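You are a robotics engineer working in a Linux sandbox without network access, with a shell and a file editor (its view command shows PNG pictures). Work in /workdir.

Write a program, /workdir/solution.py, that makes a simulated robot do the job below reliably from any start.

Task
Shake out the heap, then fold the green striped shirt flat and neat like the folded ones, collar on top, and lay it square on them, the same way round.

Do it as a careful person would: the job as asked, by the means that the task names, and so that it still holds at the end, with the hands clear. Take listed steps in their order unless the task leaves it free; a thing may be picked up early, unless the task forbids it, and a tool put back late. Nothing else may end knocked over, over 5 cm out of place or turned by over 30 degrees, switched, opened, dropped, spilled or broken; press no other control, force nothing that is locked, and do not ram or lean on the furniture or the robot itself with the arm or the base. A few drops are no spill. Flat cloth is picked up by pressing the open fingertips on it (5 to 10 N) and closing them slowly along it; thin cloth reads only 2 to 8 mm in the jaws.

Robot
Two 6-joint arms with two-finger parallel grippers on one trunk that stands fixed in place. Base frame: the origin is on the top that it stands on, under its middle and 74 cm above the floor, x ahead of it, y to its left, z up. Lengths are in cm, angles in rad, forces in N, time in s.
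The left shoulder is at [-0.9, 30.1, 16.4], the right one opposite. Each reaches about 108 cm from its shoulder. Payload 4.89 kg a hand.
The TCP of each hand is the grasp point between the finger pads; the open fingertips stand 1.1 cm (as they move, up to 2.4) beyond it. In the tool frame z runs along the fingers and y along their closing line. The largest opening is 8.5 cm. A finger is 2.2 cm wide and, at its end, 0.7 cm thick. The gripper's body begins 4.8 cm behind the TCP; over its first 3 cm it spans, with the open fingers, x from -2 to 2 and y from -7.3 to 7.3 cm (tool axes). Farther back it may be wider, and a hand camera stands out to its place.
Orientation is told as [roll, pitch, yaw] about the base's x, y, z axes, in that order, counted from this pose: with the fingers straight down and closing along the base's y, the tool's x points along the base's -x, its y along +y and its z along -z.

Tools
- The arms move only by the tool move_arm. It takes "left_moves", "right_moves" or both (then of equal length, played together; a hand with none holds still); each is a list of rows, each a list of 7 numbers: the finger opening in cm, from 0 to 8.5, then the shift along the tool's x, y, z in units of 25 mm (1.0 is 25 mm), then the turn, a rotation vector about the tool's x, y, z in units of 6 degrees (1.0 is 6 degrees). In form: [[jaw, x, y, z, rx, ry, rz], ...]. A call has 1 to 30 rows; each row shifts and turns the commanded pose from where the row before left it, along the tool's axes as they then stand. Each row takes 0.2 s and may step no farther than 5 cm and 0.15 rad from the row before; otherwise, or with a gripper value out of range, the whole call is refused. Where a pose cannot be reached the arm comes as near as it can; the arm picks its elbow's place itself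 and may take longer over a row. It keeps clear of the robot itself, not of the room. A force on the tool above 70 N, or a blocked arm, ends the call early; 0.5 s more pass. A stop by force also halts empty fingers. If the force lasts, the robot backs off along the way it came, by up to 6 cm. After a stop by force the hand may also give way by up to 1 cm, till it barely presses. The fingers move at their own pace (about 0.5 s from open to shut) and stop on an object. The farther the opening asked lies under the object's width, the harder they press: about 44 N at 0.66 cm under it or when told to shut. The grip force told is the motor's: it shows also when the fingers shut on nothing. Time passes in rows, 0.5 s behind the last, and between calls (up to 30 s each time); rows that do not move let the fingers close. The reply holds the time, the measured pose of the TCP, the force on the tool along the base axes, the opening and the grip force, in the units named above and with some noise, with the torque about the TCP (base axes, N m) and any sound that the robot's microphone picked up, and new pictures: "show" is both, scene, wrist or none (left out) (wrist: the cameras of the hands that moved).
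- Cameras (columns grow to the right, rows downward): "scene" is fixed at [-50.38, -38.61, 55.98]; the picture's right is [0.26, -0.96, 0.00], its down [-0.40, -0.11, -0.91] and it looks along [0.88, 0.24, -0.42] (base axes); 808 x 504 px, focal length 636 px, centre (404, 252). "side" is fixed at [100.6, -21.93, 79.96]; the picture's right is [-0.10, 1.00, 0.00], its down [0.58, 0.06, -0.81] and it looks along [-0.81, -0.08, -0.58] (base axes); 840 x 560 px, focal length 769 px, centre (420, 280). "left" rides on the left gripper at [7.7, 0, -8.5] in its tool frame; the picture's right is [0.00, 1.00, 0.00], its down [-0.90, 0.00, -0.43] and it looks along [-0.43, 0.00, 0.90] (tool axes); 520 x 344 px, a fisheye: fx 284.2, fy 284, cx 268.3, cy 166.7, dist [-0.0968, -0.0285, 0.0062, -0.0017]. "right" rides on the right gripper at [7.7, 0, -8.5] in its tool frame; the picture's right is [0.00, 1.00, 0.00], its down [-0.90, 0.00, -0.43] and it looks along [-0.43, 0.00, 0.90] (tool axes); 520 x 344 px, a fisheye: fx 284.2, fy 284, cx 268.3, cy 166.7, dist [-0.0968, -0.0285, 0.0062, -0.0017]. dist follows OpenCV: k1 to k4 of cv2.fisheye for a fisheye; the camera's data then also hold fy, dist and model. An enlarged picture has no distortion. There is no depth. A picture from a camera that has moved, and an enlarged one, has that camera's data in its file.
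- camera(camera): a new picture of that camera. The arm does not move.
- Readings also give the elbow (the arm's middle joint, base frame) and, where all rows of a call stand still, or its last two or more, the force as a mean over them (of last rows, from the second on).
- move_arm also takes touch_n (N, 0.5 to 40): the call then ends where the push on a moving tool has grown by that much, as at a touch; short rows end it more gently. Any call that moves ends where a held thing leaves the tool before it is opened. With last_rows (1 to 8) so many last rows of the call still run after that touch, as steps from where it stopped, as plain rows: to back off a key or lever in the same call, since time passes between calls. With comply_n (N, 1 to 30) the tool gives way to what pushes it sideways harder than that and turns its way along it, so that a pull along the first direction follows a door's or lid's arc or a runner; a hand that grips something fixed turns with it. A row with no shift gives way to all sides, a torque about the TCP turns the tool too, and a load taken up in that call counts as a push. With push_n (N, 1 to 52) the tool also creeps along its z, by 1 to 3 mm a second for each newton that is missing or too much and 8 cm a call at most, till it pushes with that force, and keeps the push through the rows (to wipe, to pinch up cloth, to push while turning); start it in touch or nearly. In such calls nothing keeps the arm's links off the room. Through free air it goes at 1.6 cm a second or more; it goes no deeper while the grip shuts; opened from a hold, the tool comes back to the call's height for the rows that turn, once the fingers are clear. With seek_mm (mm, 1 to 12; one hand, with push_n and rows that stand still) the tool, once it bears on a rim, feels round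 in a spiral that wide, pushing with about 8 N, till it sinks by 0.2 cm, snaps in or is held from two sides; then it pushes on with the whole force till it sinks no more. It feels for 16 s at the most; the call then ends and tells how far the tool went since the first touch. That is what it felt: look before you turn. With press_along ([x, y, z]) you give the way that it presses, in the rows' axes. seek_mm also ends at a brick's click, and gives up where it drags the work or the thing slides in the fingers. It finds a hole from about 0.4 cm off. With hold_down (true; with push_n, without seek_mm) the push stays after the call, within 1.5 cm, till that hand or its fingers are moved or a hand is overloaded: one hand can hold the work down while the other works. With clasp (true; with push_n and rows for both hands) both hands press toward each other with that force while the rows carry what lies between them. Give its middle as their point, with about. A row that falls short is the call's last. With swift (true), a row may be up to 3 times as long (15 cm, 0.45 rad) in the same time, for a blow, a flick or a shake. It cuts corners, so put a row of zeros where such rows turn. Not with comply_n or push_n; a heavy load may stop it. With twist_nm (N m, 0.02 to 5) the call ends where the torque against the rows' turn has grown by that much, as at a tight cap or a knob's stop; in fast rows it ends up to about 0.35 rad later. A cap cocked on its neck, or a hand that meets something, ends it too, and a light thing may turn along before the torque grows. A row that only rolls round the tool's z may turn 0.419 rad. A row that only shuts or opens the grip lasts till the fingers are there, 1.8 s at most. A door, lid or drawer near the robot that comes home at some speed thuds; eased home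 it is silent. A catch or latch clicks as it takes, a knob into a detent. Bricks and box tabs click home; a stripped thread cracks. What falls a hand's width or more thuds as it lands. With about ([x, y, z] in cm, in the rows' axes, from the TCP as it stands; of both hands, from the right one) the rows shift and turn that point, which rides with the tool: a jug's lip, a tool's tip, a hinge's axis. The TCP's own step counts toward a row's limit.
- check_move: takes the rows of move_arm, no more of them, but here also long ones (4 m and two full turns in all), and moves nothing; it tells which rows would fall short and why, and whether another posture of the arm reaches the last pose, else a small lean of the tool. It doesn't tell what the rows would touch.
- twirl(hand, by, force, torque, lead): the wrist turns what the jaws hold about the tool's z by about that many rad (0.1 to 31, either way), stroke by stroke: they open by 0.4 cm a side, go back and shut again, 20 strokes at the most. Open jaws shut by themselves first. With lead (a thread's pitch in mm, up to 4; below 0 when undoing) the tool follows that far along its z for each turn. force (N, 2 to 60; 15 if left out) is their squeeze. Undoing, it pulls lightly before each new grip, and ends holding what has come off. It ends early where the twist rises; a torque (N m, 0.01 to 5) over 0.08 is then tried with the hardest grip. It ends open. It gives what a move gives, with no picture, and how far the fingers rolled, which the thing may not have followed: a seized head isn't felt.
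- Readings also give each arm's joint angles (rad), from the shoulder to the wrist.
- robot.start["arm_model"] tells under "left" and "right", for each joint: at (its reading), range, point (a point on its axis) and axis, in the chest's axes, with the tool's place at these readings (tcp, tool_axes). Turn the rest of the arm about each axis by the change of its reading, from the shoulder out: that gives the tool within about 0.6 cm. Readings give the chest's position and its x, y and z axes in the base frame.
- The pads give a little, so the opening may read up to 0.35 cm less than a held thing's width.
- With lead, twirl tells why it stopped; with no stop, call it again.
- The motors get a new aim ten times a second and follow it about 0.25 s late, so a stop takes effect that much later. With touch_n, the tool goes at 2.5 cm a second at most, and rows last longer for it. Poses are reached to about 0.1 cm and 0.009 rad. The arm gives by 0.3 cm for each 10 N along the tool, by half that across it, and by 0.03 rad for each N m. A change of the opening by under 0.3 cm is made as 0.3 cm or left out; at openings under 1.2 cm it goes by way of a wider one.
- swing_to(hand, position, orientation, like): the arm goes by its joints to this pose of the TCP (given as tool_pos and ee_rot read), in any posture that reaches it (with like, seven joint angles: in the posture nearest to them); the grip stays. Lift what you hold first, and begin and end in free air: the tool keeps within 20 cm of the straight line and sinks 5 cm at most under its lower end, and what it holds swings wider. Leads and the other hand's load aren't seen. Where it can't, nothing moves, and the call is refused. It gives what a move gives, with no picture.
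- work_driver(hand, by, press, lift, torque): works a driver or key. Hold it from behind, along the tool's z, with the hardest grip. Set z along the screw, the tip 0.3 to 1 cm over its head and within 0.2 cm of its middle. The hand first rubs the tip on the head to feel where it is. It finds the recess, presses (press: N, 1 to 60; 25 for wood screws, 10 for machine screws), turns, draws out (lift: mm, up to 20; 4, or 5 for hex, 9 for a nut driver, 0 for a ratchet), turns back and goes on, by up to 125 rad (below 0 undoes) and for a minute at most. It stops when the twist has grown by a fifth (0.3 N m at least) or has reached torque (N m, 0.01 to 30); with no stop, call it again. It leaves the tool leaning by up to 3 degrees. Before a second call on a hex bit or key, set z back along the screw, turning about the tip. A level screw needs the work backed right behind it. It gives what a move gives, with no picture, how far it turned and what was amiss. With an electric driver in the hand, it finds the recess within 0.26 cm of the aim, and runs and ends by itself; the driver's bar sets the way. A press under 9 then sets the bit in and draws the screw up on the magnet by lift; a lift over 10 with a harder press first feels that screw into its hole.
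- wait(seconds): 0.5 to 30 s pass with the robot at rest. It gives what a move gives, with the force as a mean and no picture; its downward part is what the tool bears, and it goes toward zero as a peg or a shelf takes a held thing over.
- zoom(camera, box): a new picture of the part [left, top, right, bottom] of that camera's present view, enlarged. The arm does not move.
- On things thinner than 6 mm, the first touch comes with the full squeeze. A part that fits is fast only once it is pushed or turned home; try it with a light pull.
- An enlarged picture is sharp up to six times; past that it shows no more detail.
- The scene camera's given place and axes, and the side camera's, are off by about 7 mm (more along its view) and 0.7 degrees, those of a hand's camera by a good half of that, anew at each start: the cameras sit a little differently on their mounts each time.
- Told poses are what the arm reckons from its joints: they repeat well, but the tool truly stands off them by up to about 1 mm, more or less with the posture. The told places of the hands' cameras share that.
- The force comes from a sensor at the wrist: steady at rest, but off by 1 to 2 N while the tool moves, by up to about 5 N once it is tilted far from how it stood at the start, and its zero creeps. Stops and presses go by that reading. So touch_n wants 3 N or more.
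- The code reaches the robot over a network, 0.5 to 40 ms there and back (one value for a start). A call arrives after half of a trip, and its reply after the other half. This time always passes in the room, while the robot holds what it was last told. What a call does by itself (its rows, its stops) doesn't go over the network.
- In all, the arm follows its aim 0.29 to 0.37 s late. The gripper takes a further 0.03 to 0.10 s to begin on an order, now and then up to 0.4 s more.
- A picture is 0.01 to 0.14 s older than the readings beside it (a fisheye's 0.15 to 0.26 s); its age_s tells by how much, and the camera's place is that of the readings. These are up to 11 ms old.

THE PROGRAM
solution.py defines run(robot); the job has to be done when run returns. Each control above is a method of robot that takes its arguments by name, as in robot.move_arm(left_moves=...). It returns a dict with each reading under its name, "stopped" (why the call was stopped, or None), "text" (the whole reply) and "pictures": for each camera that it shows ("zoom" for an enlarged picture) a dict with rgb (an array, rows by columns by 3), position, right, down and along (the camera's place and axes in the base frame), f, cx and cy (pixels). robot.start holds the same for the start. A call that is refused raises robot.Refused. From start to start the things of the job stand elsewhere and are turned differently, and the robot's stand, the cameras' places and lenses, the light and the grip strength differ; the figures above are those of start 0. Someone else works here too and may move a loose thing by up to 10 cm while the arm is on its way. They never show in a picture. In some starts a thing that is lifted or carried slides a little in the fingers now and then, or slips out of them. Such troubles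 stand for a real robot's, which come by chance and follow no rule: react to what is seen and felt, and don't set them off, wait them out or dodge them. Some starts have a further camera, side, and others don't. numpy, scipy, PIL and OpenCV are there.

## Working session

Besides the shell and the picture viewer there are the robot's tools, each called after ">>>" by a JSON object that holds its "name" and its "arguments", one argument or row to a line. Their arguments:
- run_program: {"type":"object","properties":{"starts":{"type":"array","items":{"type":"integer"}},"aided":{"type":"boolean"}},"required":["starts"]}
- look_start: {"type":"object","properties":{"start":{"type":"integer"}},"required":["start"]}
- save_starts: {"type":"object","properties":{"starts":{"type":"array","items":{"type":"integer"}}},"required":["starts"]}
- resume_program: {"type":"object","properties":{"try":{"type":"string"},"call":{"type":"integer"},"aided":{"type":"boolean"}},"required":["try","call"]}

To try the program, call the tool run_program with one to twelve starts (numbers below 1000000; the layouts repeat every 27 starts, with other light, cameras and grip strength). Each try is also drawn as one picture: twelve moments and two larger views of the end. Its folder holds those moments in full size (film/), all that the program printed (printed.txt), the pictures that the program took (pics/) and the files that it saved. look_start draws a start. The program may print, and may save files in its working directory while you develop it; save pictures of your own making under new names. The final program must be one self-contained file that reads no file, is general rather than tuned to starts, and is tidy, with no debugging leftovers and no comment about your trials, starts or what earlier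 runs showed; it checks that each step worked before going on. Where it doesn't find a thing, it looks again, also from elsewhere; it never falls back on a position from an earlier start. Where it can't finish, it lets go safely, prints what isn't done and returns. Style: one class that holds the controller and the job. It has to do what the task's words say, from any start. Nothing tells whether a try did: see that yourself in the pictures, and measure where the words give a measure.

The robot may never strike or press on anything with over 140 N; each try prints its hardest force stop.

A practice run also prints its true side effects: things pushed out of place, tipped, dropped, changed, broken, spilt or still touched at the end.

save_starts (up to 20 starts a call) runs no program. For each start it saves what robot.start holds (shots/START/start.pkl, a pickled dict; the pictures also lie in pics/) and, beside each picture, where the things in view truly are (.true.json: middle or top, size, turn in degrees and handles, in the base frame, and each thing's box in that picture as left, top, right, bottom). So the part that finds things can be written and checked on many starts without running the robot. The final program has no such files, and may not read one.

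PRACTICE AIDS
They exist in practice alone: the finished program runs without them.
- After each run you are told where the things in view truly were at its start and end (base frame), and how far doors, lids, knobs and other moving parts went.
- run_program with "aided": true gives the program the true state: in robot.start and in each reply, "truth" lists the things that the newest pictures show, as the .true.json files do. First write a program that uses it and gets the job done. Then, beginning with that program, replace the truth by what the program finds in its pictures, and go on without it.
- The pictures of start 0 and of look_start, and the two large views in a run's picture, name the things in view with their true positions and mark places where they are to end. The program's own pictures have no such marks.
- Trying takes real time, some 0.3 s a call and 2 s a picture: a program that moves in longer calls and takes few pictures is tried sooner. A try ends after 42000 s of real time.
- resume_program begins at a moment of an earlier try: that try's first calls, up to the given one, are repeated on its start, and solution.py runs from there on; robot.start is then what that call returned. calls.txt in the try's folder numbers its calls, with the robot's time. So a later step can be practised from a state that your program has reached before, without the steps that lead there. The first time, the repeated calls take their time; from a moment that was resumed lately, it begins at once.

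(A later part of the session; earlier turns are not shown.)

```bash
cd /workdir; cat src/a_geometry.py; cat src/b_vision.py
```

```text
"""Shake out a striped shirt, fold it and lay it on the pile of folded ones.

Both hands lift the shirt by two tips of the heap, shake it and lay it down. They take it again by the hem and spread it
face up, then across its middle and lay it down doubled. Last they pinch it along one side and drape it on the pile, so
that both sides end up underneath. A look from above after every step decides what comes next.
Lengths are in cm, angles in rad.
"""
import contextlib
import itertools
from types import SimpleNamespace

import cv2
import numpy as np
from scipy import ndimage, optimize
from scipy.spatial.transform import Rotation

# The robot. The left arm is the mirror image of the right one.
HANDS = ("left", "right")
UP = np.array([0.0, 0.0, 1.0])
TOOL_DOWN = np.diag([-1.0, 1.0, -1.0])
MIRROR = {"left": np.array([1.0, -1.0, 1.0]), "right": np.ones(3)}
BASE = np.array([6.0, -42.0, 16.39])
UPPER_ARM, FOREARM, WRIST_SIDE, WRIST_LINK, TOOL_LENGTH, ARM_SIDE = 42.5, 39.2, 12.7, 10.0, 24.2, 13.4
JOINT_LOW = np.array([-2.9, -1.6, 0.33, -1.08, 0.3, -2.97])
JOINT_HIGH = np.array([2.9, 1.9, 2.8, 4.7, 2.84, 2.97])
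CAMERA, SURVEY, MIDDLE = np.array([7.7, 0.0, -8.5]), np.array([40.0, -22.0, 52.0]), np.array([30.0, 0.0])
# Capsules: base, shoulder, upper arm, elbow, forearm, three wrist links, camera, knuckles, fingers.
RADII = np.array([9.5, 9.0, 8.0, 8.0, 5.0, 4.7, 4.7, 4.5, 2.7, 2.3, 1.9])
MARGINS = np.array([0.5, 0.5, 0.5, 0.5, 1.2, 1.2, 0.5, 0, 0, 0, 2.5])
POST = np.array([[[0, 0, 0], [0, 0, 4]], [[-9, 0, 10], [8, 0, 10]], [[0, 0, 10], [-16, 0, 80]]], float)
POST_RADII = np.array([5.0, 3.0, 3.0])


def vec(*a):
    return np.array(a, float)


def dot(a, b):
    return (a * b).sum(-1)


def unit(a):
    return a / (np.linalg.norm(a, axis=-1, keepdims=True) + 1e-9)


def heading(angle):
    return np.stack([np.cos(angle), np.sin(angle)], -1)


def bearing(d):
    return np.arctan2(d[..., 1], d[..., 0])


def wrap(angle):
    return (angle + np.pi) % (2 * np.pi) - np.pi


def at(xy, z):
    xy = np.asarray(xy, float)[..., :2]
    return np.concatenate([xy, np.broadcast_to(np.asarray(z, float)[..., None], xy.shape[:-1] + (1,))], -1)


def turned(v, axis, angle):
    c, s = np.cos(angle)[..., None], np.sin(angle)[..., None]
    return v * c + np.cross(axis, v) * s + axis * dot(axis, v)[..., None] * (1 - c)


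def tip_reach(jaw):
    """How far the fingertips stand beyond the TCP at this opening."""
    return 2.4 - 5.7 * (1 - np.sqrt(1 - ((np.asarray(jaw) / 2 - 0.52) / 5.7) ** 2))


def tool_axes(azimuth, lean=0.0, roll=0.0, flip=1.0):
    """Fingers down and closing along the azimuth; lean tilts about the closing line, roll moves the wrist along it."""
    azimuth, lean, roll, flip = np.broadcast_arrays(*(np.asarray(a, float) for a in (azimuth, lean, roll, flip)))
    y = at(heading(azimuth), 0.0)
    ridge = np.cross(UP, y)
    z = turned(turned(-UP + 0 * y, y, lean), ridge, roll)
    y = turned(y, ridge, roll) * flip[..., None]
    return np.stack([np.cross(y, z), y, z], -1)


def inverse(hand, p, R):
    """Joint angles (elbow up) for TCP poses, and how far each pose is inside the arm's range."""
    m = MIRROR[hand]
    p, tx, tz = np.broadcast_arrays(p * m, R[..., 0] * m, R[..., 2] * m)
    w3 = p - TOOL_LENGTH * tz - BASE
    r = np.hypot(w3[..., 0], w3[..., 1])
    q1 = wrap(bearing(w3) - np.arcsin(np.clip(ARM_SIDE / r, -1, 1)))
    f = at(heading(q1), 0.0)
    side = np.cross(UP, f)
    pitch = np.arctan2(-dot(tz, f), -tz[..., 2])
    e = np.cos(pitch)[..., None] * f - np.sin(pitch)[..., None] * UP
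    w1 = w3 - WRIST_LINK * e
    a, b = dot(w1, f), w1[..., 2]
    c3 = (a * a + b * b - UPPER_ARM ** 2 - FOREARM ** 2) / (2 * UPPER_ARM * FOREARM)
    q3 = np.arccos(np.clip(c3, -1, 1))
    q2 = np.arctan2(a, b) - np.arctan2(FOREARM * np.sin(q3), UPPER_ARM + FOREARM * np.cos(q3))
    q5 = np.arccos(np.clip(dot(tz, side), -1, 1))
    q6 = np.arctan2(dot(tx, np.cross(e, tz)), -dot(tx, e))
    q = np.stack([q1, q2, q3, q2 + q3 - pitch, q5, q6], -1)
    room = np.minimum(30 * np.minimum(q - JOINT_LOW, JOINT_HIGH - q).min(-1), r - ARM_SIDE - 2.5)
    return q, room


def forward(hand, q):
    """TCP position, tool axes and the end points of the capsules around the links."""
    q1, q2, q3, q4, q5, q6 = (q[..., i:i + 1] for i in range(6))
    f = at(heading(q[..., 0]), 0.0)
    side = np.cross(UP, f)
    b = BASE + 0 * f
    elbow = b + UPPER_ARM * (np.sin(q2) * f + np.cos(q2) * UP)
    w1 = elbow + FOREARM * (np.sin(q2 + q3) * f + np.cos(q2 + q3) * UP) + (ARM_SIDE - WRIST_SIDE) * side
    pitch = q2 + q3 - q4
    e = np.cos(pitch) * f - np.sin(pitch) * UP
    w2 = w1 + WRIST_SIDE * side
    w3 = w2 + WRIST_LINK * e
    tz = -(np.sin(pitch) * f + np.cos(pitch) * UP) * np.sin(q5) + side * np.cos(q5)
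    tx = -e * np.cos(q6) + np.cross(e, tz) * np.sin(q6)
    ty = np.cross(tz, tx)
    p = w3 + TOOL_LENGTH * tz
    ends = [(b - 14 * UP, b + UP), (b, b + 14.5 * side), (b + 13.8 * side, elbow + 13.8 * side),
            (elbow + 14.5 * side, elbow + side), (elbow + 0.7 * side, w1), (w1 - 1.5 * side, w2),
            (w2 - 1.5 * e, w3), (w3 - 1.5 * tz, p - 11 * tz), (p - 9 * tz + 7 * tx, p - 10 * tz - 5 * tx),
            (p - 6.3 * tz - 5.1 * ty, p - 6.3 * tz + 5.1 * ty), (p - 5 * tz, p + tz)]
    m = MIRROR[hand]
    tx, tz = tx * m, tz * m
    return p * m, np.stack([tx, np.cross(tz, tx), tz], -1), np.stack([np.stack(c, -2) for c in ends], -3) * m


def capsule_gap(a, ra, b, rb):
    """Smallest gap between two sets of capsules (..., n, 2, 3)."""
    a, b = a[..., :, None, :, :].astype(np.float32), b[..., None, :, :, :].astype(np.float32)
    mul = lambda x, y: np.einsum("...i,...i->...", x, y)
    u, v, w = a[..., 1, :] - a[..., 0, :], b[..., 1, :] - b[..., 0, :], a[..., 0, :] - b[..., 0, :]
    uu, uv, vv, uw, vw = mul(u, u), mul(u, v), mul(v, v), mul(u, w), mul(v, w)
    s = np.clip((uv * vw - vv * uw) / (uu * vv - uv * uv + 1e-2), 0, 1)
    t = np.clip((uv * s + vw) / (vv + 1e-6), 0, 1)
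    s = np.clip((uv * t - uw) / (uu + 1e-6), 0, 1)
    d = w + s[..., None] * u - t[..., None] * v
    return (np.sqrt(mul(d, d)) - ra[:, None] - rb).min((-1, -2))


def self_gap(links):
    """Gap of one arm to its own shoulder and to the post."""
    return np.minimum(capsule_gap(links[..., 6:, :, :], (RADII + MARGINS)[6:], links[..., :3, :, :], RADII[:3]),
                      capsule_gap(links[..., 3:, :, :], RADII[3:], POST, POST_RADII))


def mutual_gap(a, b):
    return capsule_gap(a, RADII + MARGINS, b, RADII + MARGINS)


def left_of(d):
    return np.stack([-d[..., 1], d[..., 0]], -1)


def place(frame, uv):
    """Points given along and across a frame (origin, axis), in the base frame."""
    uv = np.asarray(uv, float)
    return frame[0] + uv[..., :1] * frame[1] + uv[..., 1:] * left_of(frame[1])


def local(frame, xy):
    d = xy[..., :2] - frame[0]
    return np.stack([dot(d, frame[1]), dot(d, left_of(frame[1]))], -1)


def mirrored(*uv):
    return np.array([(u, side * v) for u, v in uv for side in (1, -1)], float)


def outside(frame, half, xy):
    """How far points lie outside a rectangle; below zero inside it."""
    return (np.abs(local(frame, xy)) - half).max(-1)


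def excess(x):
    return np.clip(x, 0, None)


def ring(centre, radius):
    return centre + radius * heading(np.arange(6) * np.pi / 3)


# The shirt: u runs from the hem to the collar, v across. Frames of folded shirts stand in their middle.
LENGTH, AREA, HALF_FOLD = 42.8, 1500.0, 21.2
STRIPE_FROM, STRIPE_TO, STRIPE_PITCH, STRIPE_WIDTH = 3.6, 33.4, 5.93, 3.2
FOLDED, BOARD, PILE_TOP, THICKNESS = vec(11.2, 9.1), vec(13.5, 11.3), 5.0, 2.3
CELL, FINGER_ROW = 0.25, 210


def grid(u0, u1, v0, v1, step):
    return np.stack(np.meshgrid(np.arange(u0, u1, step), np.arange(v0, v1, step), indexing="ij"), -1)


def front_print(u, v):
    """1 where the shirt's front is white, -1 where it is green, 0 on the number."""
    stripe = (np.abs(np.abs(v) % STRIPE_PITCH - STRIPE_PITCH / 2) < STRIPE_WIDTH / 2) & (np.abs(v) < 2 * STRIPE_PITCH)
    white = stripe & (u > STRIPE_FROM) & (u < STRIPE_TO)
    return np.where((np.abs(v) < 1.4) & (np.abs(u - 25.5) < 3.8), 0.5, 2.0 * white - 1)


def pattern(uv, **layers):
    """Sample points with a weight for each layer of a top view; a perfect match scores 1."""
    total = sum(np.abs(w).sum() for w in layers.values())
    return SimpleNamespace(uv=uv.reshape(-1, 2), layers={k: w.ravel() / total for k, w in layers.items()})


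def front_pattern(start):
    """The shirt spread out face up, from this far above its hem on."""
    uv = grid(max(start - 4, 0) + 1.25, 40.5, -19.75, 20, 0.5)
    u, v = uv[..., 0], np.abs(uv[..., 1])
    inside = np.where(v < 7, 1, 0.5 * ((v < 15) & (u < 36))) * (u > start + 1)
    around = (v > 17) & (u < 22) | (u < start - 1)
    return pattern(uv, tone=front_print(u, v) * inside, cloth=-0.5 * around)


def hem_pattern():
    uv = grid(-3.75, 12, -19.75, 20, 0.5)
    u, v = uv[..., 0], np.abs(uv[..., 1])
    inside, around = (u > 0.8) & (v < 14.8), (u < -0.8) | (v > 17)
    return pattern(uv, cloth=inside * np.where((u < 4) | (v > 11.5), 1, 0.1) - 1.0 * around,
                   tone=-1.0 * (inside & (u < 2.5)))


def folded_pattern():
    uv = grid(-13.75, 14, -11.75, 12, 0.5)
    u, v = uv[..., 0], uv[..., 1]
    inside, around = (np.abs(u + 1) < 9.5) & (np.abs(v) < 8.3), (np.abs(uv) > FOLDED + 0.9).any(-1)
    return pattern(uv, tone=front_print(u + STRIPE_TO - 1.0, v) * inside, cloth=-1.0 * around)


FLAT, HALVED, HEM, PACKAGE = front_pattern(0), front_pattern(HALF_FOLD - 0.6), hem_pattern(), folded_pattern()


def project(picture, points):
    d = points - np.asarray(picture["position"])
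    x, y, z = (d @ np.asarray(picture[k]) for k in ("right", "down", "along"))
    r = np.hypot(x, y) + 1e-9
    angle = np.arctan2(r, z)
    if picture.get("model") == "fisheye":
        radius = angle * np.polyval([*picture["dist"][::-1], 1], angle ** 2)
    else:
        radius = np.tan(np.minimum(angle, 1.2))
    scale = np.where(angle < 1.2, radius, 99) / r
    return picture["cx"] + picture["f"] * x * scale, picture["cy"] + picture.get("fy", picture["f"]) * y * scale


def tilted(picture, tilt):
    """The picture with its camera turned about its own right and down axes."""
    names = ("right", "down", "along")
    axes = np.array([picture[name] for name in names])
    return {**picture, **dict(zip(names, Rotation.from_rotvec(tilt @ axes[:2]).apply(axes)))}


def mount_error(pictures, points):
    """The tilt at which two pictures from one place, turned against each other, show the same cloth at these points."""
    rows = np.array([project(picture, points)[1] for picture in pictures])
    points = points[((rows > 10) & (rows < FINGER_ROW)).all(0)]
    colours = [np.moveaxis(np.log(picture["rgb"] + 3.0), -1, 0) for picture in pictures]
    greens = [ndimage.gaussian_filter(np.clip(4 * (g - np.maximum(r, b)) - 0.3, 0, 1), 1.5) for r, g, b in colours]

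    def shown(tilt):
        return [ndimage.map_coordinates(green, project(tilted(picture, tilt), points)[::-1], order=1, mode="nearest")
                for picture, green in zip(pictures, greens)]

    tilt = optimize.minimize(lambda tilt: np.abs(np.subtract(*shown(tilt))).sum() + 1e4 * tilt @ tilt, np.zeros(2),
                             method="Nelder-Mead", options=dict(initial_simplex=0.01 * np.eye(3, 2), xatol=2e-4)).x
    first, second = shown(tilt)
    trusted = first.sum() > 250 and np.abs(first - second).sum() < 0.15 * first.sum() and np.linalg.norm(tilt) < 0.04
    return tilt if trusted else None


def top_view(picture, centre, half, z, cell=CELL):
    """The picture drawn on the level plane at height z and sorted by colour."""
    xy = centre + grid(-half, half, -half, half, cell)
    u, v = project(picture, at(xy, z))
    rgb = cv2.remap(cv2.GaussianBlur(picture["rgb"], (0, 0), 0.7), u.astype(np.float32), v.astype(np.float32),
                    cv2.INTER_LINEAR)
    r, g, b = np.moveaxis(np.log(rgb + 3.0), -1, 0)
    green = ndimage.binary_opening((g - r > 0.22) & (g > b), iterations=int(0.3 / cell) + 1)
    level = np.median(g[green]) if green.any() else np.inf
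    white = ~green & (np.abs(r - b) < 0.32) & (g > level - 0.1) & (ndimage.distance_transform_edt(~green) * cell < 4)
    if white.any():
        white &= r - b < np.median((r - b)[white]) + 0.17
    view = SimpleNamespace(xy=xy, cell=cell, z=z, eye=np.asarray(picture["position"], float), warmth=r - b, light=r,
                           green=green, white=white)
    return keep_only(view, ndimage.binary_fill_holes(ndimage.binary_opening(green | white, iterations=2)))


def keep_only(view, mask):
    view.mask, view.points = mask, view.xy[mask]
    view.cloth = 2.0 * mask - 1
    view.tone = (1.0 * view.white - view.green) * mask
    return view


def area(view):
    return len(view.points) * view.cell ** 2


def seen_at(view, z):
    """Where the view's lines of sight cross another height."""
    return view.eye[:2] + (view.xy - view.eye[:2]) * (view.eye[2] - z) / (view.eye[2] - view.z)


def blobs(view, least):
    """Connected pieces of cloth with at least so much green in them, the largest first."""
    labels, n = ndimage.label(view.mask)
    area = np.bincount(labels[view.green & view.mask], minlength=n + 1) * view.cell ** 2
    return [labels == k for k in np.argsort(-area) if k and area[k] >= least]


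def sample(view, layer, xy):
    return ndimage.map_coordinates(layer, np.moveaxis((xy - view.xy[0, 0]) / view.cell, -1, 0), order=1, mode="nearest")


def agreement(view, shape, frame):
    xy = place(frame, shape.uv)
    return sum(sample(view, getattr(view, name), xy) @ w for name, w in shape.layers.items())


def match(view, shape):
    """The frame in which a pattern fits the view best, and its score."""
    skip = int(round(0.5 / view.cell))
    maps = {name: getattr(view, name)[::skip, ::skip].astype(np.float32) for name in shape.layers}
    middle = shape.uv.mean(0)
    reach = int(np.linalg.norm(shape.uv - middle, axis=1).max() * 2) + 2
    found = []
    for angle in np.radians(np.arange(0, 360, 5)):
        cells = np.round(2 * place((0, heading(angle)), shape.uv - middle)).astype(int) + reach
        score = 0
        for name, w in shape.layers.items():
            kernel = np.zeros((2 * reach + 1,) * 2, np.float32)
            np.add.at(kernel, tuple(cells.T), w)
            score = score + cv2.filter2D(maps[name], -1, kernel, borderType=cv2.BORDER_REPLICATE)
        i, j = np.unravel_index(score.argmax(), score.shape)
        found.append((score[i, j], *view.xy[i * skip, j * skip], 20 * angle))

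    def frame(x):
        return place((x[:2], heading(x[2] / 20)), -middle), heading(x[2] / 20)

    x = np.array(max(found)[1:])
    best = optimize.minimize(lambda x: -agreement(view, shape, frame(x)), x, method="Nelder-Mead",
                             options=dict(initial_simplex=x + np.vstack([np.zeros(3), 0.6 * np.eye(3)]), xatol=0.03))
    return frame(best.x), -best.fun


def extent(view, frame):
    """The lowest and the highest u and v of the cloth."""
    return np.percentile(local(frame, view.points), (0.2, 99.8), axis=0)


def face(view, frame):
    """-1 if the shirt shows its plain back above the hem, else 1."""
    return -1 if sample(view, view.tone + 0.6 * view.mask, place(frame, grid(5, 12, -11, 11, 0.5))).sum() < 0 else 1


def farthest_tips(points):
    """Pairs of far apart corners of an outline, the farthest first."""
    hull = cv2.convexHull(points.astype(np.float32))[:, 0].astype(float)
    pairs = []
    for pair in sorted(itertools.combinations(hull, 2), key=lambda p: -np.linalg.norm(p[0] - p[1])):
        pair = np.array(pair)
        if all(min(np.abs(pair - p).max(), np.abs(pair[::-1] - p).max()) > 6 for p in pairs):
            pairs.append(pair)
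    return pairs[:8]


def sleeve_tips(view, frame):
    """The ends of the sleeves; with the front up and the collar ahead, the first one lies on the left."""
    u, v = local(frame, view.points).T
    return view.points[[np.argmax(side * v - 0.3 * np.abs(u - 29)) for side in (1, -1)[::face(view, frame)]]]


def inside_tips(points, tips, depth):
    """Points this far in from tips of the cloth, in the middle of the cloth there."""
    middles = [points[np.linalg.norm(points - tip, axis=1) < 2 * depth].mean(0) for tip in tips]
    return tips + depth * unit(middles - tips)


def fit_table(views):
    """The rectangle that best covers the wood colour around the robot: its frame and half sizes."""
    xy, vote = views[0].xy, -0.002
    for view in views:
        seen = (view.warmth > 0.35) & (view.light > 3.8)
        wood = np.percentile(view.warmth[seen & (np.linalg.norm(xy - (20, 0), axis=-1) < 30)], 60)
        shades = np.clip(100 * view.warmth[seen], 0, 100 * wood).astype(np.uint8)
        limit = cv2.threshold(shades, 0, 1, cv2.THRESH_OTSU)[0] / 100
        vote = vote + seen * np.clip(np.minimum(view.warmth - limit, wood + 0.35 - view.warmth), -0.1, 0.1)
    edges, best = np.arange(-130, 131), (-np.inf,)
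    for angle in np.radians(np.arange(0, 90, 1.0)):
        u, v = local((0, heading(angle)), xy).reshape(-1, 2).T
        votes = np.histogram2d(u, v, (edges, edges), weights=vote.ravel())[0]
        box = np.array([[110, 150], [110, 150]])
        for k in (0, 1) * 4:
            total = np.r_[0, np.moveaxis(votes, k, 0)[:, slice(*box[1 - k])].sum(1).cumsum()]
            box[k] = total[:126].argmin(), 135 + total[135:].argmax()
        score = total[box[1, 1]] - total[box[1, 0]]
        if score > best[0]:
            best = score, (place((0, heading(angle)), edges[box].mean(1)), heading(angle)), np.diff(box).ravel() / 2
    return best[1:]


def wall_on_left(views, frame, half):
    """The table's frame, turned so that the long side behind which less floor shows is on its left, and its half sizes."""
    axis = frame[1] if half[0] > half[1] else left_of(frame[1])
    half = np.sort(half)[::-1]
    u, v = np.moveaxis(local((frame[0], axis), views[0].xy), -1, 0)
    beyond = np.sign(v) * ((np.abs(u) < half[0]) & (np.abs(np.abs(v) - half[1] - 12) < 9))
    floor = sum(np.sign(view.warmth - 0.33) * (view.light > 4.3) for view in views)
    return (frame[0], -axis if (floor * beyond).sum() > 0 else axis), half
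```

```bash
cd /workdir; cat -n src/c_tracks.py; cat -n src/d_job.py | sed -n 1,260p
```

```text
     1	
     2	
     3	# The ways to handle the shirt.
     4	#   jaw, push: the opening and the force of the pinch      thin: the least that the shut jaws should hold
     5	#   closing: the jaws' direction against the line between the hands      swivels: other directions that will do
     6	#   length: what hangs below the hands      speed: cm a row      outline: where the shirt lies afterwards
     7	#   path: how far short of their ends and how high the hands are as they lay it down
     8	#   gather: the share by which the hands come together at the end      stiff: the cost of twisting the held cloth
     9	#   tilt: how far the wrists lean ahead at the end      firm: how much that matters
    10	def handling(**values):
    11	    usual = dict(push=6, thin=0, closing=np.pi / 2, swivels=np.radians([0, 45, -45, 90]), length=0, gather=0, tilt=0,
    12	                 firm=1.5, stiff=1)
    13	    return SimpleNamespace(**{**usual, **values})
    14	
    15	
    16	DRAG = handling(jaw=6.5, speed=2.5, outline=mirrored((-12, 12), (12, 12)))
    17	SHAKE = handling(jaw=3.5, length=29, speed=4.6, gather=0.22, tilt=0.26, firm=0.3, stiff=0,
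    18	                 path=[(35, 45), (35, 35), (24, 27), (9, 11), (2, 4.5), (0, 2.5)],
    19	                 span=39, inset=2.0, laid=(27, 33), outline=mirrored((12, 21), (-15, 17)))
    20	SPREAD = handling(jaw=3.0, closing=0.0, swivels=np.radians([0, 30, -30]), length=41, speed=4.3, tilt=0.2, stiff=0,
    21	                  path=[(46, 50), (46, 42), (16.5, 12.5), (1.5, 3), (0, 1.5)],
    22	                  side=13.2, inset=1.0, outline=mirrored((-22, 17), (12, 25), (22, 10)))
    23	HALVE = handling(jaw=3.5, swivels=np.radians([0, 20, -20]), length=21, speed=3.6, tilt=0.4,
    24	                 path=[(31, 27), (31, 22.5), (20, 17), (9, 10.3), (4.3, 6), (1.5, 3), (0, 1.5)],
    25	                 side=12.0, inset=1.3, outline=mirrored((-12, 17), (3, 23), (12, 10)))
    26	DRAPE = handling(jaw=5.5, push=8, thin=0.64, swivels=np.radians([0, 20, -20]), length=27, speed=2.5, tilt=0.4,
    27	                 path=[(4.5, 33), (4.5, 29), (10, 23.5), (17, 17), (9, 9.5), (1.5, 3), (0, 1.5)],
    28	                 grips=vec((-8.2, 9.2), (6.4, 9.2)), inset=2.2, outline=mirrored((-12, 10), (12, 10)))
    29	PAT = handling(jaw=0.5, firm=0, stiff=0, corners=vec((-8.5, 7), (6, 7), (6, -7), (-8.5, -7)))
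    30	
    31	# The tilts (lean, roll) that a hand may take along a track, and the cost of what cannot be done.
    32	TILTS = np.radians([(a, b) for a in range(-60, 61, 15) for b in range(-60, 61, 15) if np.hypot(a, b) < 62])
    33	CAN_PINCH = (TILTS[:, 1] == 0) & (np.abs(TILTS[:, 0]) < 0.6)
    34	PINCH_COST = 16 * TILTS[:, 0] ** 4
    35	TILT_CHANGE = ((TILTS[:, None] - TILTS) ** 2).sum(-1)
    36	AWKWARD, BARRED = 3.5, 1e3
    37	ELBOW_ROOM, ELBOW_SWING, OVERHANG = 17.0, 25.0, 10.0
    38	MAST = vec(-5, 0)
    39	ROUNDS = 30
    40	
    41	
    42	def crowding(gap):
    43	    return 0.05 * np.clip(3 - gap, 0, 3) ** 2 + (gap < 0) * (BARRED - 30 * gap)
    44	
    45	
    46	def hand_track(style, grips, floor, keys, turns, onward, hang=0):
    47	    """Fingertip points of the hands: above the grips, on them, through the keys and away."""
    48	    points, angles, hang_key = [at(grips, floor + 10), at(grips, floor)], [0.0, 0.0], 1
    49	    ahead = np.sin(style.tilt) * onward
    50	    for i, (key, turn) in enumerate(zip([*keys, keys[-1] + 8 * UP], [*turns, turns[-1]])):
    51	        n = int(np.linalg.norm(key - points[-1], axis=-1).max() / 14) + 2
    52	        points += list(np.linspace(points[-1], key, n)[1:])
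    53	        angles += list(np.linspace(angles[-1], turn, n)[1:])
    54	        if i == hang:
    55	            hang_key = len(points) - 1
    56	    points = np.array(points)
    57	    wrist, weight = np.zeros((len(points), 2)), np.full(len(points), 0.25)
    58	    wrist[-4:], weight[1], weight[-2] = ahead, 2.5, style.firm
    59	    azimuth = bearing(grips[-1] - grips[0]) + style.closing + np.array(angles)
    60	    return SimpleNamespace(style=style, points=points, azimuth=azimuth, wrist=wrist, weight=weight, hang=hang_key)
    61	
    62	
    63	def pinch_track(style, grips, floor=0.3):
    64	    return hand_track(style, grips, floor, [at(grips, floor + 6)], [0.0], np.zeros(2))
    65	
    66	
    67	def lay_track(style, grips, floor, ends, onward, base=0.0, slack=0.0, bulge=0.0):
    68	    """Lift the cloth, take it round the mast and lay it out behind the hands as they sink onward to the ends."""
    69	    back, top = style.path[0][0], base + style.path[0][1]
    70	    start = ends - back * onward
    71	    here, there = grips.mean(0) - MAST, start.mean(0) - MAST
    72	    turn = wrap(bearing(ends[-1] - ends[0]) - bearing(grips[-1] - grips[0]))
    73	    first = bearing(grips[-1] - grips[0])
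    74	    if abs(turn) > 2.4 and np.sin(first + turn / 2) * (np.sin(first) + np.sin(first + turn)) < 0:
    75	        turn -= 2 * np.pi * np.sign(turn)
    76	    f = np.linspace(0, 1, int(max(np.linalg.norm(there - here) / 12, abs(turn) / 0.45)) + 2)[:, None]
    77	    radius = (1 - f) * np.linalg.norm(here) + f * np.linalg.norm(there) + bulge * np.sin(np.pi * f)
    78	    middle = MAST + radius * heading((1 - f) * bearing(here) + f * bearing(there))[:, 0]
    79	    span = (1 - f) * np.linalg.norm(grips[-1] - grips[0]) + f * (np.linalg.norm(ends[-1] - ends[0]) - slack)
    80	    half = span / 2 * heading(first + f * turn)[:, 0]
    81	    keys = [at(grips, floor + 5), *at(np.stack([middle - half, middle + half], 1), top)]
    82	    turns, hang = [0.0, *(f[:, 0] * turn)], len(keys) - 1
    83	    sinking = style.path[0 if slack else 1:]
    84	    inward = style.gather * (ends.mean(0) - ends)
    85	    keys += [at(ends - b * onward + np.interp(z, (2.5, 14), (1, 0)) * inward, base + z) for b, z in sinking]
    86	    return hand_track(style, grips, floor, keys, turns + [turn] * len(sinking), onward, hang)
    87	
    88	
    89	def effort(*pairs):
    90	    """A rough cost of reaching pairs of points in turn, each hand keeping to its own end of the pairs."""
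    91	    costs = []
    92	    for order in (1, -1):
    93	        cost = 0
    94	        for pair in pairs:
    95	            pair = pair[..., ::order, :]
    96	            r = np.linalg.norm(pair - [(BASE * MIRROR[hand])[:2] for hand in HANDS], axis=-1)
    97	            cost = cost + (excess(27 - r) ** 2 / 64 + excess(r - 76) ** 2 / 80 + excess(8 - pair[..., 0]) / 12).sum(-1)
    98	            cost = cost + 4 * excess(0.3 - unit(pair[..., 0, :] - pair[..., 1, :])[..., 1]) ** 2
    99	        costs.append(cost)
   100	    return np.minimum(*costs)
   101	
   102	
   103	def cheapest(choices, other=None):
   104	    """The cheapest run of tilts through a hand's choices, clear of the other arm's links if they are given."""
   105	    cost = choices.cost
   106	    if other is not None:
   107	        cost, open_ = cost.copy(), np.nonzero(cost < BARRED)
   108	        cost[open_] += 0.5 * crowding(mutual_gap(choices.links[open_], other[open_[1]]))
   109	    total, came_from = cost[:, 0], []
   110	    for n in range(1, cost.shape[1]):
   111	        onward = total[:, None] + choices.step[:, n - 1]
   112	        came_from.append(onward.argmin(-1))
   113	        total = onward.min(-1) + cost[:, n]
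   114	    layer, last = np.unravel_index(total.argmin(), total.shape)
   115	    tilts = [last]
   116	    for before in came_from[::-1]:
   117	        tilts.insert(0, before[layer, tilts[0]])
   118	    n = np.arange(len(tilts))
   119	    own = choices.cost[layer, n, tilts].sum() + choices.step[layer, n[:-1], tilts[1:], tilts[:-1]].sum()
   120	    return SimpleNamespace(cost=own, total=total.min(), layer=choices.layers[layer],
   121	                           **{name: getattr(choices, name)[layer, n, tilts] for name in ("p", "R", "q", "links")})
     1	
     2	
     3	class ShirtFolder:
     4	    """Moves the two arms and does the job."""
     5	
     6	    def __init__(self, robot):
     7	        self.robot, self.state = robot, dict(robot.start)
     8	        self.jaw = {hand: min(8.5, self.state[f"{hand}_width"]) for hand in HANDS}
     9	        self.table = self.pile = self.outline = None
    10	        self.tilt, self.rest = dict.fromkeys(HANDS), {}
    11	        self.random = np.random.default_rng(0)
    12	        self.shaken, self.last = False, None
    13	        self.misses = self.vain_shakes = self.spreads = self.knocks = 0
    14	
    15	    # Readings and motion
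    16	
    17	    def pose(self, hand):
    18	        turn = Rotation.from_euler("xyz", self.state[f"{hand}_ee_rot"]).as_matrix()
    19	        return np.array(self.state[f"{hand}_tool_pos"], float), turn @ TOOL_DOWN
    20	
    21	    def joints(self, hand):
    22	        return np.delete(np.array(self.state[f"{hand}_joint angles"], float), 2)
    23	
    24	    def holds(self, hand):
    25	        return self.jaw[hand] == 0 and self.state[f"{hand}_width"] > 0.1
    26	
    27	    def thickness(self, hand):
    28	        """How thick the held cloth would be without the squeeze."""
    29	        return self.state[f"{hand}_width"] + 0.006 * self.state[f"{hand}_grasp_force"]
    30	
    31	    def send(self, rows, **options):
    32	        self.state.update(self.robot.move_arm(**{f"{hand}_moves": r for hand, r in rows.items()}, **options))
    33	        self.jaw.update({hand: r[-1][0] for hand, r in rows.items()})
    34	        stopped = self.state["stopped"]
    35	        if stopped and "touch_n" not in options and "left the tool" not in stopped:
    36	            self.knocks += 1
    37	            raise RuntimeError(f"an arm has met something ({stopped})")
    38	
    39	    def follow(self, ways, step=4.6, turn=0.138, jaws=None, **options):
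    40	        """Play the poses (positions, axes) of the hands together; False if they did not get to the last."""
    41	        jaws = {**self.jaw, **(jaws or {})}
    42	        count = len(next(iter(ways.values()))[0])
    43	        path = {hand: [self.pose(hand)] for hand in ways}
    44	        for i, pace in enumerate(np.broadcast_to(step, count)):
    45	            moves = {hand: (*path[hand][-1], p[i] - path[hand][-1][0],
    46	                            Rotation.from_matrix(path[hand][-1][1].T @ R[i]).as_rotvec())
    47	                     for hand, (p, R) in ways.items()}
    48	            n = int(max(max(np.linalg.norm(d) / pace, np.linalg.norm(w) / turn) for _, _, d, w in moves.values())) + 1
    49	            for hand, (p, R, d, w) in moves.items():
    50	                path[hand] += [(p + f * d, R @ Rotation.from_rotvec(f * w).as_matrix()) for f in np.arange(1, n + 1) / n]
    51	        scale = 3 if options.get("swift") else 1
    52	        for first in range(1, len(next(iter(path.values()))), 30):
    53	            goals = {hand: poses[first:first + 30] for hand, poses in path.items()}
    54	            self.send({hand: self.rows(hand, poses, jaws[hand], scale) for hand, poses in goals.items()}, **options)
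    55	            if self.state["stopped"] or any(np.linalg.norm(self.pose(h)[0] - g[-1][0]) > 2.5 for h, g in goals.items()):
    56	                return False
    57	        return True
    58	
    59	    def rows(self, hand, poses, jaw, scale):
    60	        (p, R), rows = self.pose(hand), []
    61	        for goal, axes in poses:
    62	            d, w = R.T @ (goal - p), Rotation.from_matrix(R.T @ axes).as_rotvec()
    63	            d *= min(1, 4.98 * scale / (np.linalg.norm(d) + 1e-9))
    64	            w *= min(1, 0.1495 * scale / (np.linalg.norm(w) + 1e-9))
    65	            rows.append([float(jaw), *(d / 2.5).tolist(), *(w / np.radians(6)).tolist()])
    66	            p, R = p + R @ d, R @ Rotation.from_rotvec(w).as_matrix()
    67	        return rows
    68	
    69	    def travel(self, goal, jaws=None):
    70	        """Take the empty hands through free air to these joint angles."""
    71	        for _ in range(6):
    72	            corners = self.route(goal)
    73	            q = np.vstack([np.linspace(a, b, 120) for a, b in zip(corners, corners[1:])])
    74	            poses = {hand: forward(hand, q[:, k])[:2] for k, hand in enumerate(HANDS)}
    75	            rows = np.max([np.maximum(np.linalg.norm(np.diff(p, axis=0), axis=1) / 4.3,
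    76	                                      Rotation.from_matrix(R[:-1].transpose(0, 2, 1) @ R[1:]).magnitude() / 0.128)
    77	                           for p, R in poses.values()], 0).cumsum()
    78	            i = [*np.searchsorted(rows, np.linspace(0, rows[-1], int(rows[-1]) + 2)[1:-1]), -1, -1]
    79	            if self.follow({hand: (p[i], R[i]) for hand, (p, R) in poses.items()}, 4.95, 0.149, jaws):
    80	                return
    81	        raise RuntimeError("an arm is held up")
    82	
    83	    # Planning
    84	
    85	    def ground(self, xy, margin=3.0):
    86	        if self.pile is None:
    87	            return np.zeros(xy.shape[:-1])
    88	        return (PILE_TOP + 0.5) * (outside(self.pile, BOARD, xy) < margin)
    89	
    90	    def clearance(self, xy):
    91	        """How far places on the table are from its edges, from the pile and from the robot's feet."""
    92	        feet = [np.linalg.norm(xy - (BASE * m)[:2], axis=-1) - 8 for m in MIRROR.values()]
    93	        return np.min([-outside(*self.table, xy), outside(self.pile, BOARD, xy), np.linalg.norm(xy, axis=-1) - 7, *feet], 0)
    94	
    95	    def room(self, hand, q):
    96	        """How clear an arm is of itself, the table, the pile and the room around the table, and its links."""
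    97	        links = forward(hand, q)[2]
    98	        ends, radii = links[..., 3:10, :, :], RADII[3:10, None]
    99	        gaps = [ends[..., 2] - self.ground(ends) - vec(7, 4.5, 4, 4, 4, 2.3, 1.5)[:, None]]
   100	        if self.table:
   101	            frame, half = self.table
   102	            to_wall = half[1] - local(frame, ends)[..., 1] - radii
   103	            # Things hang on the wall higher up. An arm that is mounted close to it has its elbow's swing free.
   104	            wanted = np.interp(ends[..., 2], (30, 45), (2, OVERHANG))
   105	            wanted[..., 0, :] = wanted[..., 1, 0] = min(OVERHANG, half[1] - local(frame, BASE * MIRROR[hand])[1] - ELBOW_SWING)
   106	            gaps += [to_wall - wanted, ELBOW_ROOM - outside(frame, half, ends) - radii]
   107	        return np.min([self_gap(links), np.min(gaps, (0, -1, -2)), 40 * (q[..., 1] + 0.5)], 0), links
   108	
   109	    def parks(self, hand):
   110	        """Postures in which an idle arm can wait, and their links."""
   111	        now = self.joints(hand)
   112	        q = np.array([now] + [[a, b, c, b + c, 1.57, now[5] / 2] for a in (-1.7, -1.3, -0.9, -0.5, 0, 0.5)
   113	                              for b, c in ((0, 1.35), (0, 1.0), (0.35, 0.9))])
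   114	        gap, links = self.room(hand, q)
   115	        usable = (gap > 0) & (links[:, -1, 1, 2] > 14)
   116	        return q[usable], links[usable]
   117	
   118	    def route(self, goal):
   119	        """Corners of a free way for both arms in joint space, found by growing a tree from either end."""
   120	        ends = np.array([[self.joints(hand) for hand in HANDS], [goal.get(hand, self.joints(hand)) for hand in HANDS]])
   121	        floors = [min(13, forward(hand, ends[:, k])[2][:, 8:, :, 2].min() - 1.5) for k, hand in enumerate(HANDS)]
   122	
   123	        def gap(q):
   124	            gaps, links = zip(*(self.room(hand, q[:, k]) for k, hand in enumerate(HANDS)))
   125	            heights = [arm[:, 8:, :, 2].min((-1, -2)) - floor for arm, floor in zip(links, floors)]
   126	            ranges = [inverse(hand, *forward(hand, q[:, k])[:2])[1] + 1 for k, hand in enumerate(HANDS)]
   127	            return np.min([*gaps, *heights, *ranges, mutual_gap(*links)], 0)
   128	
   129	        def advance(a, b):
   130	            """How far the arms get on the straight way from a to b, and whether that is all the way."""
   131	            q = np.linspace(a, b, int(np.abs((b - a) * (1, 1, 1, 0.6, 0.6, 0.3)).max() / 0.06) + 2)
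   132	            blocked = gap(q) < least
   133	            return (q[max(0, blocked.argmax() - 2)], False) if blocked.any() else (b, True)
   134	
   135	        def grow(tree, q):
   136	            branch = min(tree, key=lambda branch: np.square(branch[-1] - q).sum())
   137	            end, arrived = advance(branch[-1], q)
   138	            tree.append(branch + [end])
   139	            return arrived
   140	
   141	        least = min(1.0, gap(ends).min() - 0.3)
   142	        trees, q = [[[end]] for end in ends], ends[1]
   143	        for n in range(1200):
   144	            grow(trees[n % 2], q)
   145	            if grow(trees[1 - n % 2], trees[n % 2][-1][-1]):
   146	                way, corners = trees[0][-1] + trees[1][-1][::-1], [0]
   147	                while corners[-1] < len(way) - 1:
   148	                    later = range(len(way) - 1, corners[-1] + 1, -1)
   149	                    corners.append(next((i for i in later if advance(way[corners[-1]], way[i])[1]), corners[-1] + 1))
   150	                return [way[i] for i in corners]
   151	            q = ends[0] + self.random.random((2, 1)) * (ends[1] - ends[0]) - (0, 0.1, 0.2, 0.3, 0, 0)
   152	            q += self.random.normal(0, min(0.8, 0.15 + 0.01 * n), (2, 6)) * (1, 0.6, 0.6, 0.6, 0.5, 0.3)
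   153	            q = np.where(self.random.random((2, 1)) < 0.25, ends[1 - n % 2], np.clip(q, JOINT_LOW, JOINT_HIGH))
   154	        raise RuntimeError("there is no free way for the arms")
   155	
   156	    def choices(self, hand, track, k, layers):
   157	        """Every tilt of a hand at every key of a track, for each layer (swivel, flip), with its cost."""
   158	        R = tool_axes(track.azimuth[:, None] + layers[:, :1, None], TILTS[:, 0], TILTS[:, 1], layers[:, 1:, None])
   159	        p = track.points[:, k, None] - tip_reach(0) * R[..., 2]
   160	        q, gap = inverse(hand, p, R)
   161	        gap[:, :2, ~CAN_PINCH] = -9
   162	        live = (gap > 0).any(2).all(1)
   163	        if not live.any():
   164	            return None
   165	        layers, R, p, q, gap = layers[live], R[live], p[live], q[live], gap[live]
   166	        reached, links = gap > 0, np.zeros(gap.shape + (len(RADII), 2, 3), np.float32)
   167	        room, links[reached] = self.room(hand, q[reached])
   168	        gap[reached] = np.minimum(gap[reached], room)
   169	        cost = crowding(gap) + track.weight[:, None] * ((R[..., :2, 2] + track.wrist[:, None]) ** 2).sum(-1)
   170	        cost[:, 0] += PINCH_COST + 2.5 * np.abs(layers[:, :1]) + 0.03 * np.abs(q[:, 0, :, 5] - self.joints(hand)[5])
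   171	        jump = np.abs(q[:, 1:, :, None, ::5] - q[:, :-1, None, :, ::5]).max(-1)
   172	        step = 0.5 * TILT_CHANGE + BARRED * ((jump > 1.2) | (TILT_CHANGE > 0.35))
   173	        step[:, 0] += BARRED * (TILT_CHANGE > 0)
   174	        step += track.style.stiff * np.abs(TILTS[:, None, 0] - TILTS[:, 0])
   175	        return SimpleNamespace(layers=layers, p=p, R=R, q=q, links=links, cost=cost, step=step)
   176	
   177	    def plan_with(self, track, layers):
   178	        """The poses along a track for the hands in this order (each with its layers), or None."""
   179	        choices, ways, park, crossed = [], [], {}, 0
   180	        for k, hand in enumerate(layers):
   181	            choices.append(self.choices(hand, track, k, layers[hand]))
   182	            ways.append(choices[-1] and cheapest(choices[-1]))
   183	            if not ways[-1] or ways[-1].cost > BARRED / 2:
   184	                return None
   185	        if len(ways) == 1:
   186	            idle = next(hand for hand in HANDS if hand not in layers)
   187	            q, links = self.parks(idle)
   188	            j = mutual_gap(ways[0].links, links[:, None]).min(1).argmax()
   189	            park[idle], other = q[j], np.broadcast_to(links[j], ways[0].links.shape)
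   190	        else:
   191	            for k in (0, 1, 0, 1) if mutual_gap(ways[0].links, ways[1].links).min() < 3 else ():
   192	                ways[k] = cheapest(choices[k], ways[1 - k].links)
   193	                if k and ways[k].total < BARRED / 2:
   194	                    break
   195	            other = ways[1].links
   196	            grip = {hand: way.p[1] for hand, way in zip(layers, ways)}
   197	            crossed = excess(unit(grip["right"] - grip["left"])[1] - 0.3)
   198	        cost = sum(way.cost for way in ways) + crowding(mutual_gap(ways[0].links, other)).sum() + 12 * crossed
   199	        if cost > BARRED / 2:
   200	            return None
   201	        gaps, links = zip(*map(self.halfway, layers, ways))
   202	        worst = min(np.min(gaps), mutual_gap(links[0], other[1:] if park else links[1]).min())
   203	        if worst < -1.5:
   204	            return None
   205	        cost += 4 * excess(-worst) + self.snagging(track, (ways[0].links, other))
   206	        return SimpleNamespace(cost=cost, track=track, park=park, ways=dict(zip(layers, ways)))
   207	
   208	    def halfway(self, hand, way):
   209	        """The arm's room and links midway between the keys."""
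   210	        u, _, v = np.linalg.svd(way.R[1:] + way.R[:-1])
   211	        q, gap = inverse(hand, (way.p[1:] + way.p[:-1]) / 2, u @ v)
   212	        room, links = self.room(hand, q)
   213	        return np.minimum(gap + 1, room), links
   214	
   215	    def snagging(self, track, arms):
   216	        """The cost of hanging cloth that brushes the robot or is held beyond the table."""
   217	        top = np.concatenate([track.points, track.points.mean(1, keepdims=True)], 1)[2:-2]
   218	        cloth = np.stack([top - UP, at(top, np.clip(top[..., 2] - track.style.length - 2, 0, None))], -2)
   219	        gaps = [capsule_gap(cloth, np.full(top.shape[1], 3.0), arm[2:-2, :5], RADII[:5]) for arm in arms]
   220	        gaps.append(capsule_gap(cloth, np.full(top.shape[1], 3.0), POST, POST_RADII))
   221	        return 0.08 * excess(-np.min(gaps, 0)).sum() + 0.02 * excess(outside(*self.table, top)).sum()
   222	
   223	    def plan(self, track):
   224	        """The best plan for a track with either hand at either end, or None."""
   225	        plans, tips = [], np.linspace(track.points[:-1], track.points[1:], 6)
   226	        if (tips[..., 2] < self.ground(tips)).any():
   227	            return None
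   228	        for swivels in filter(len, (track.style.swivels[:1], track.style.swivels[1:])):
   229	            swivels = {track.style.swivels[0], *swivels}
   230	            layers = np.array([(swivel, flip) for swivel in swivels for flip in (1, -1)])
   231	            for hands in itertools.permutations(HANDS, track.points.shape[1]):
   232	                plans.append(self.plan_with(track, dict.fromkeys(hands, layers)))
   233	            if any(plan and plan.cost < 6 for plan in plans):
   234	                break
   235	        return min(filter(None, plans), key=lambda plan: plan.cost, default=None)
   236	
   237	    def places(self, footprint):
   238	        """Frames all over the table, and how badly a footprint (u, v, clearance, weight), mirrored in v, fits there."""
   239	        xy = grid(-10, 80, -70, 71, 3.0).reshape(-1, 2)
   240	        xy, axes = xy[self.clearance(xy) > 5], heading(np.radians(np.arange(0, 360, 15)))
   241	        frames = np.repeat(xy, len(axes), 0)[:, None], np.tile(axes, (len(xy), 1))[:, None]
   242	        footprint = np.vstack([footprint, np.multiply(footprint, (1, -1, 1, 1))])
   243	        return frames, excess(footprint[:, 2] - self.clearance(place(frames, footprint[:, :2]))) @ footprint[:, 3]
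   244	
   245	    def best_place(self, frames, misfit, guess, tracks, tries=150):
   246	        """The plan for the last of the tracks that a frame gives, at the frame where all of them go best."""
   247	        guess, found = misfit + guess, []
   248	        for _ in range(tries):
   249	            i = guess.argmin()
   250	            if len(found) == 6 or found and guess[i] > min(cost for cost, _ in found):
   251	                break
   252	            frame = frames[0][i, 0], frames[1][i, 0]
   253	            alike = (np.linalg.norm(frames[0][:, 0] - frame[0], axis=1) < 7) & (frames[1][:, 0] @ frame[1] > 0.95)
   254	            guess[alike] += 4
   255	            guess[i] = np.inf
   256	            wanted = tracks(frame)
   257	            plans = list(itertools.takewhile(bool, map(self.plan, wanted)))
   258	            if len(plans) == len(wanted):
   259	                plans[-1].frame = frame
   260	                found.append((misfit[i] + 0.5 * sum(plan.cost for plan in plans), plans[-1]))
```

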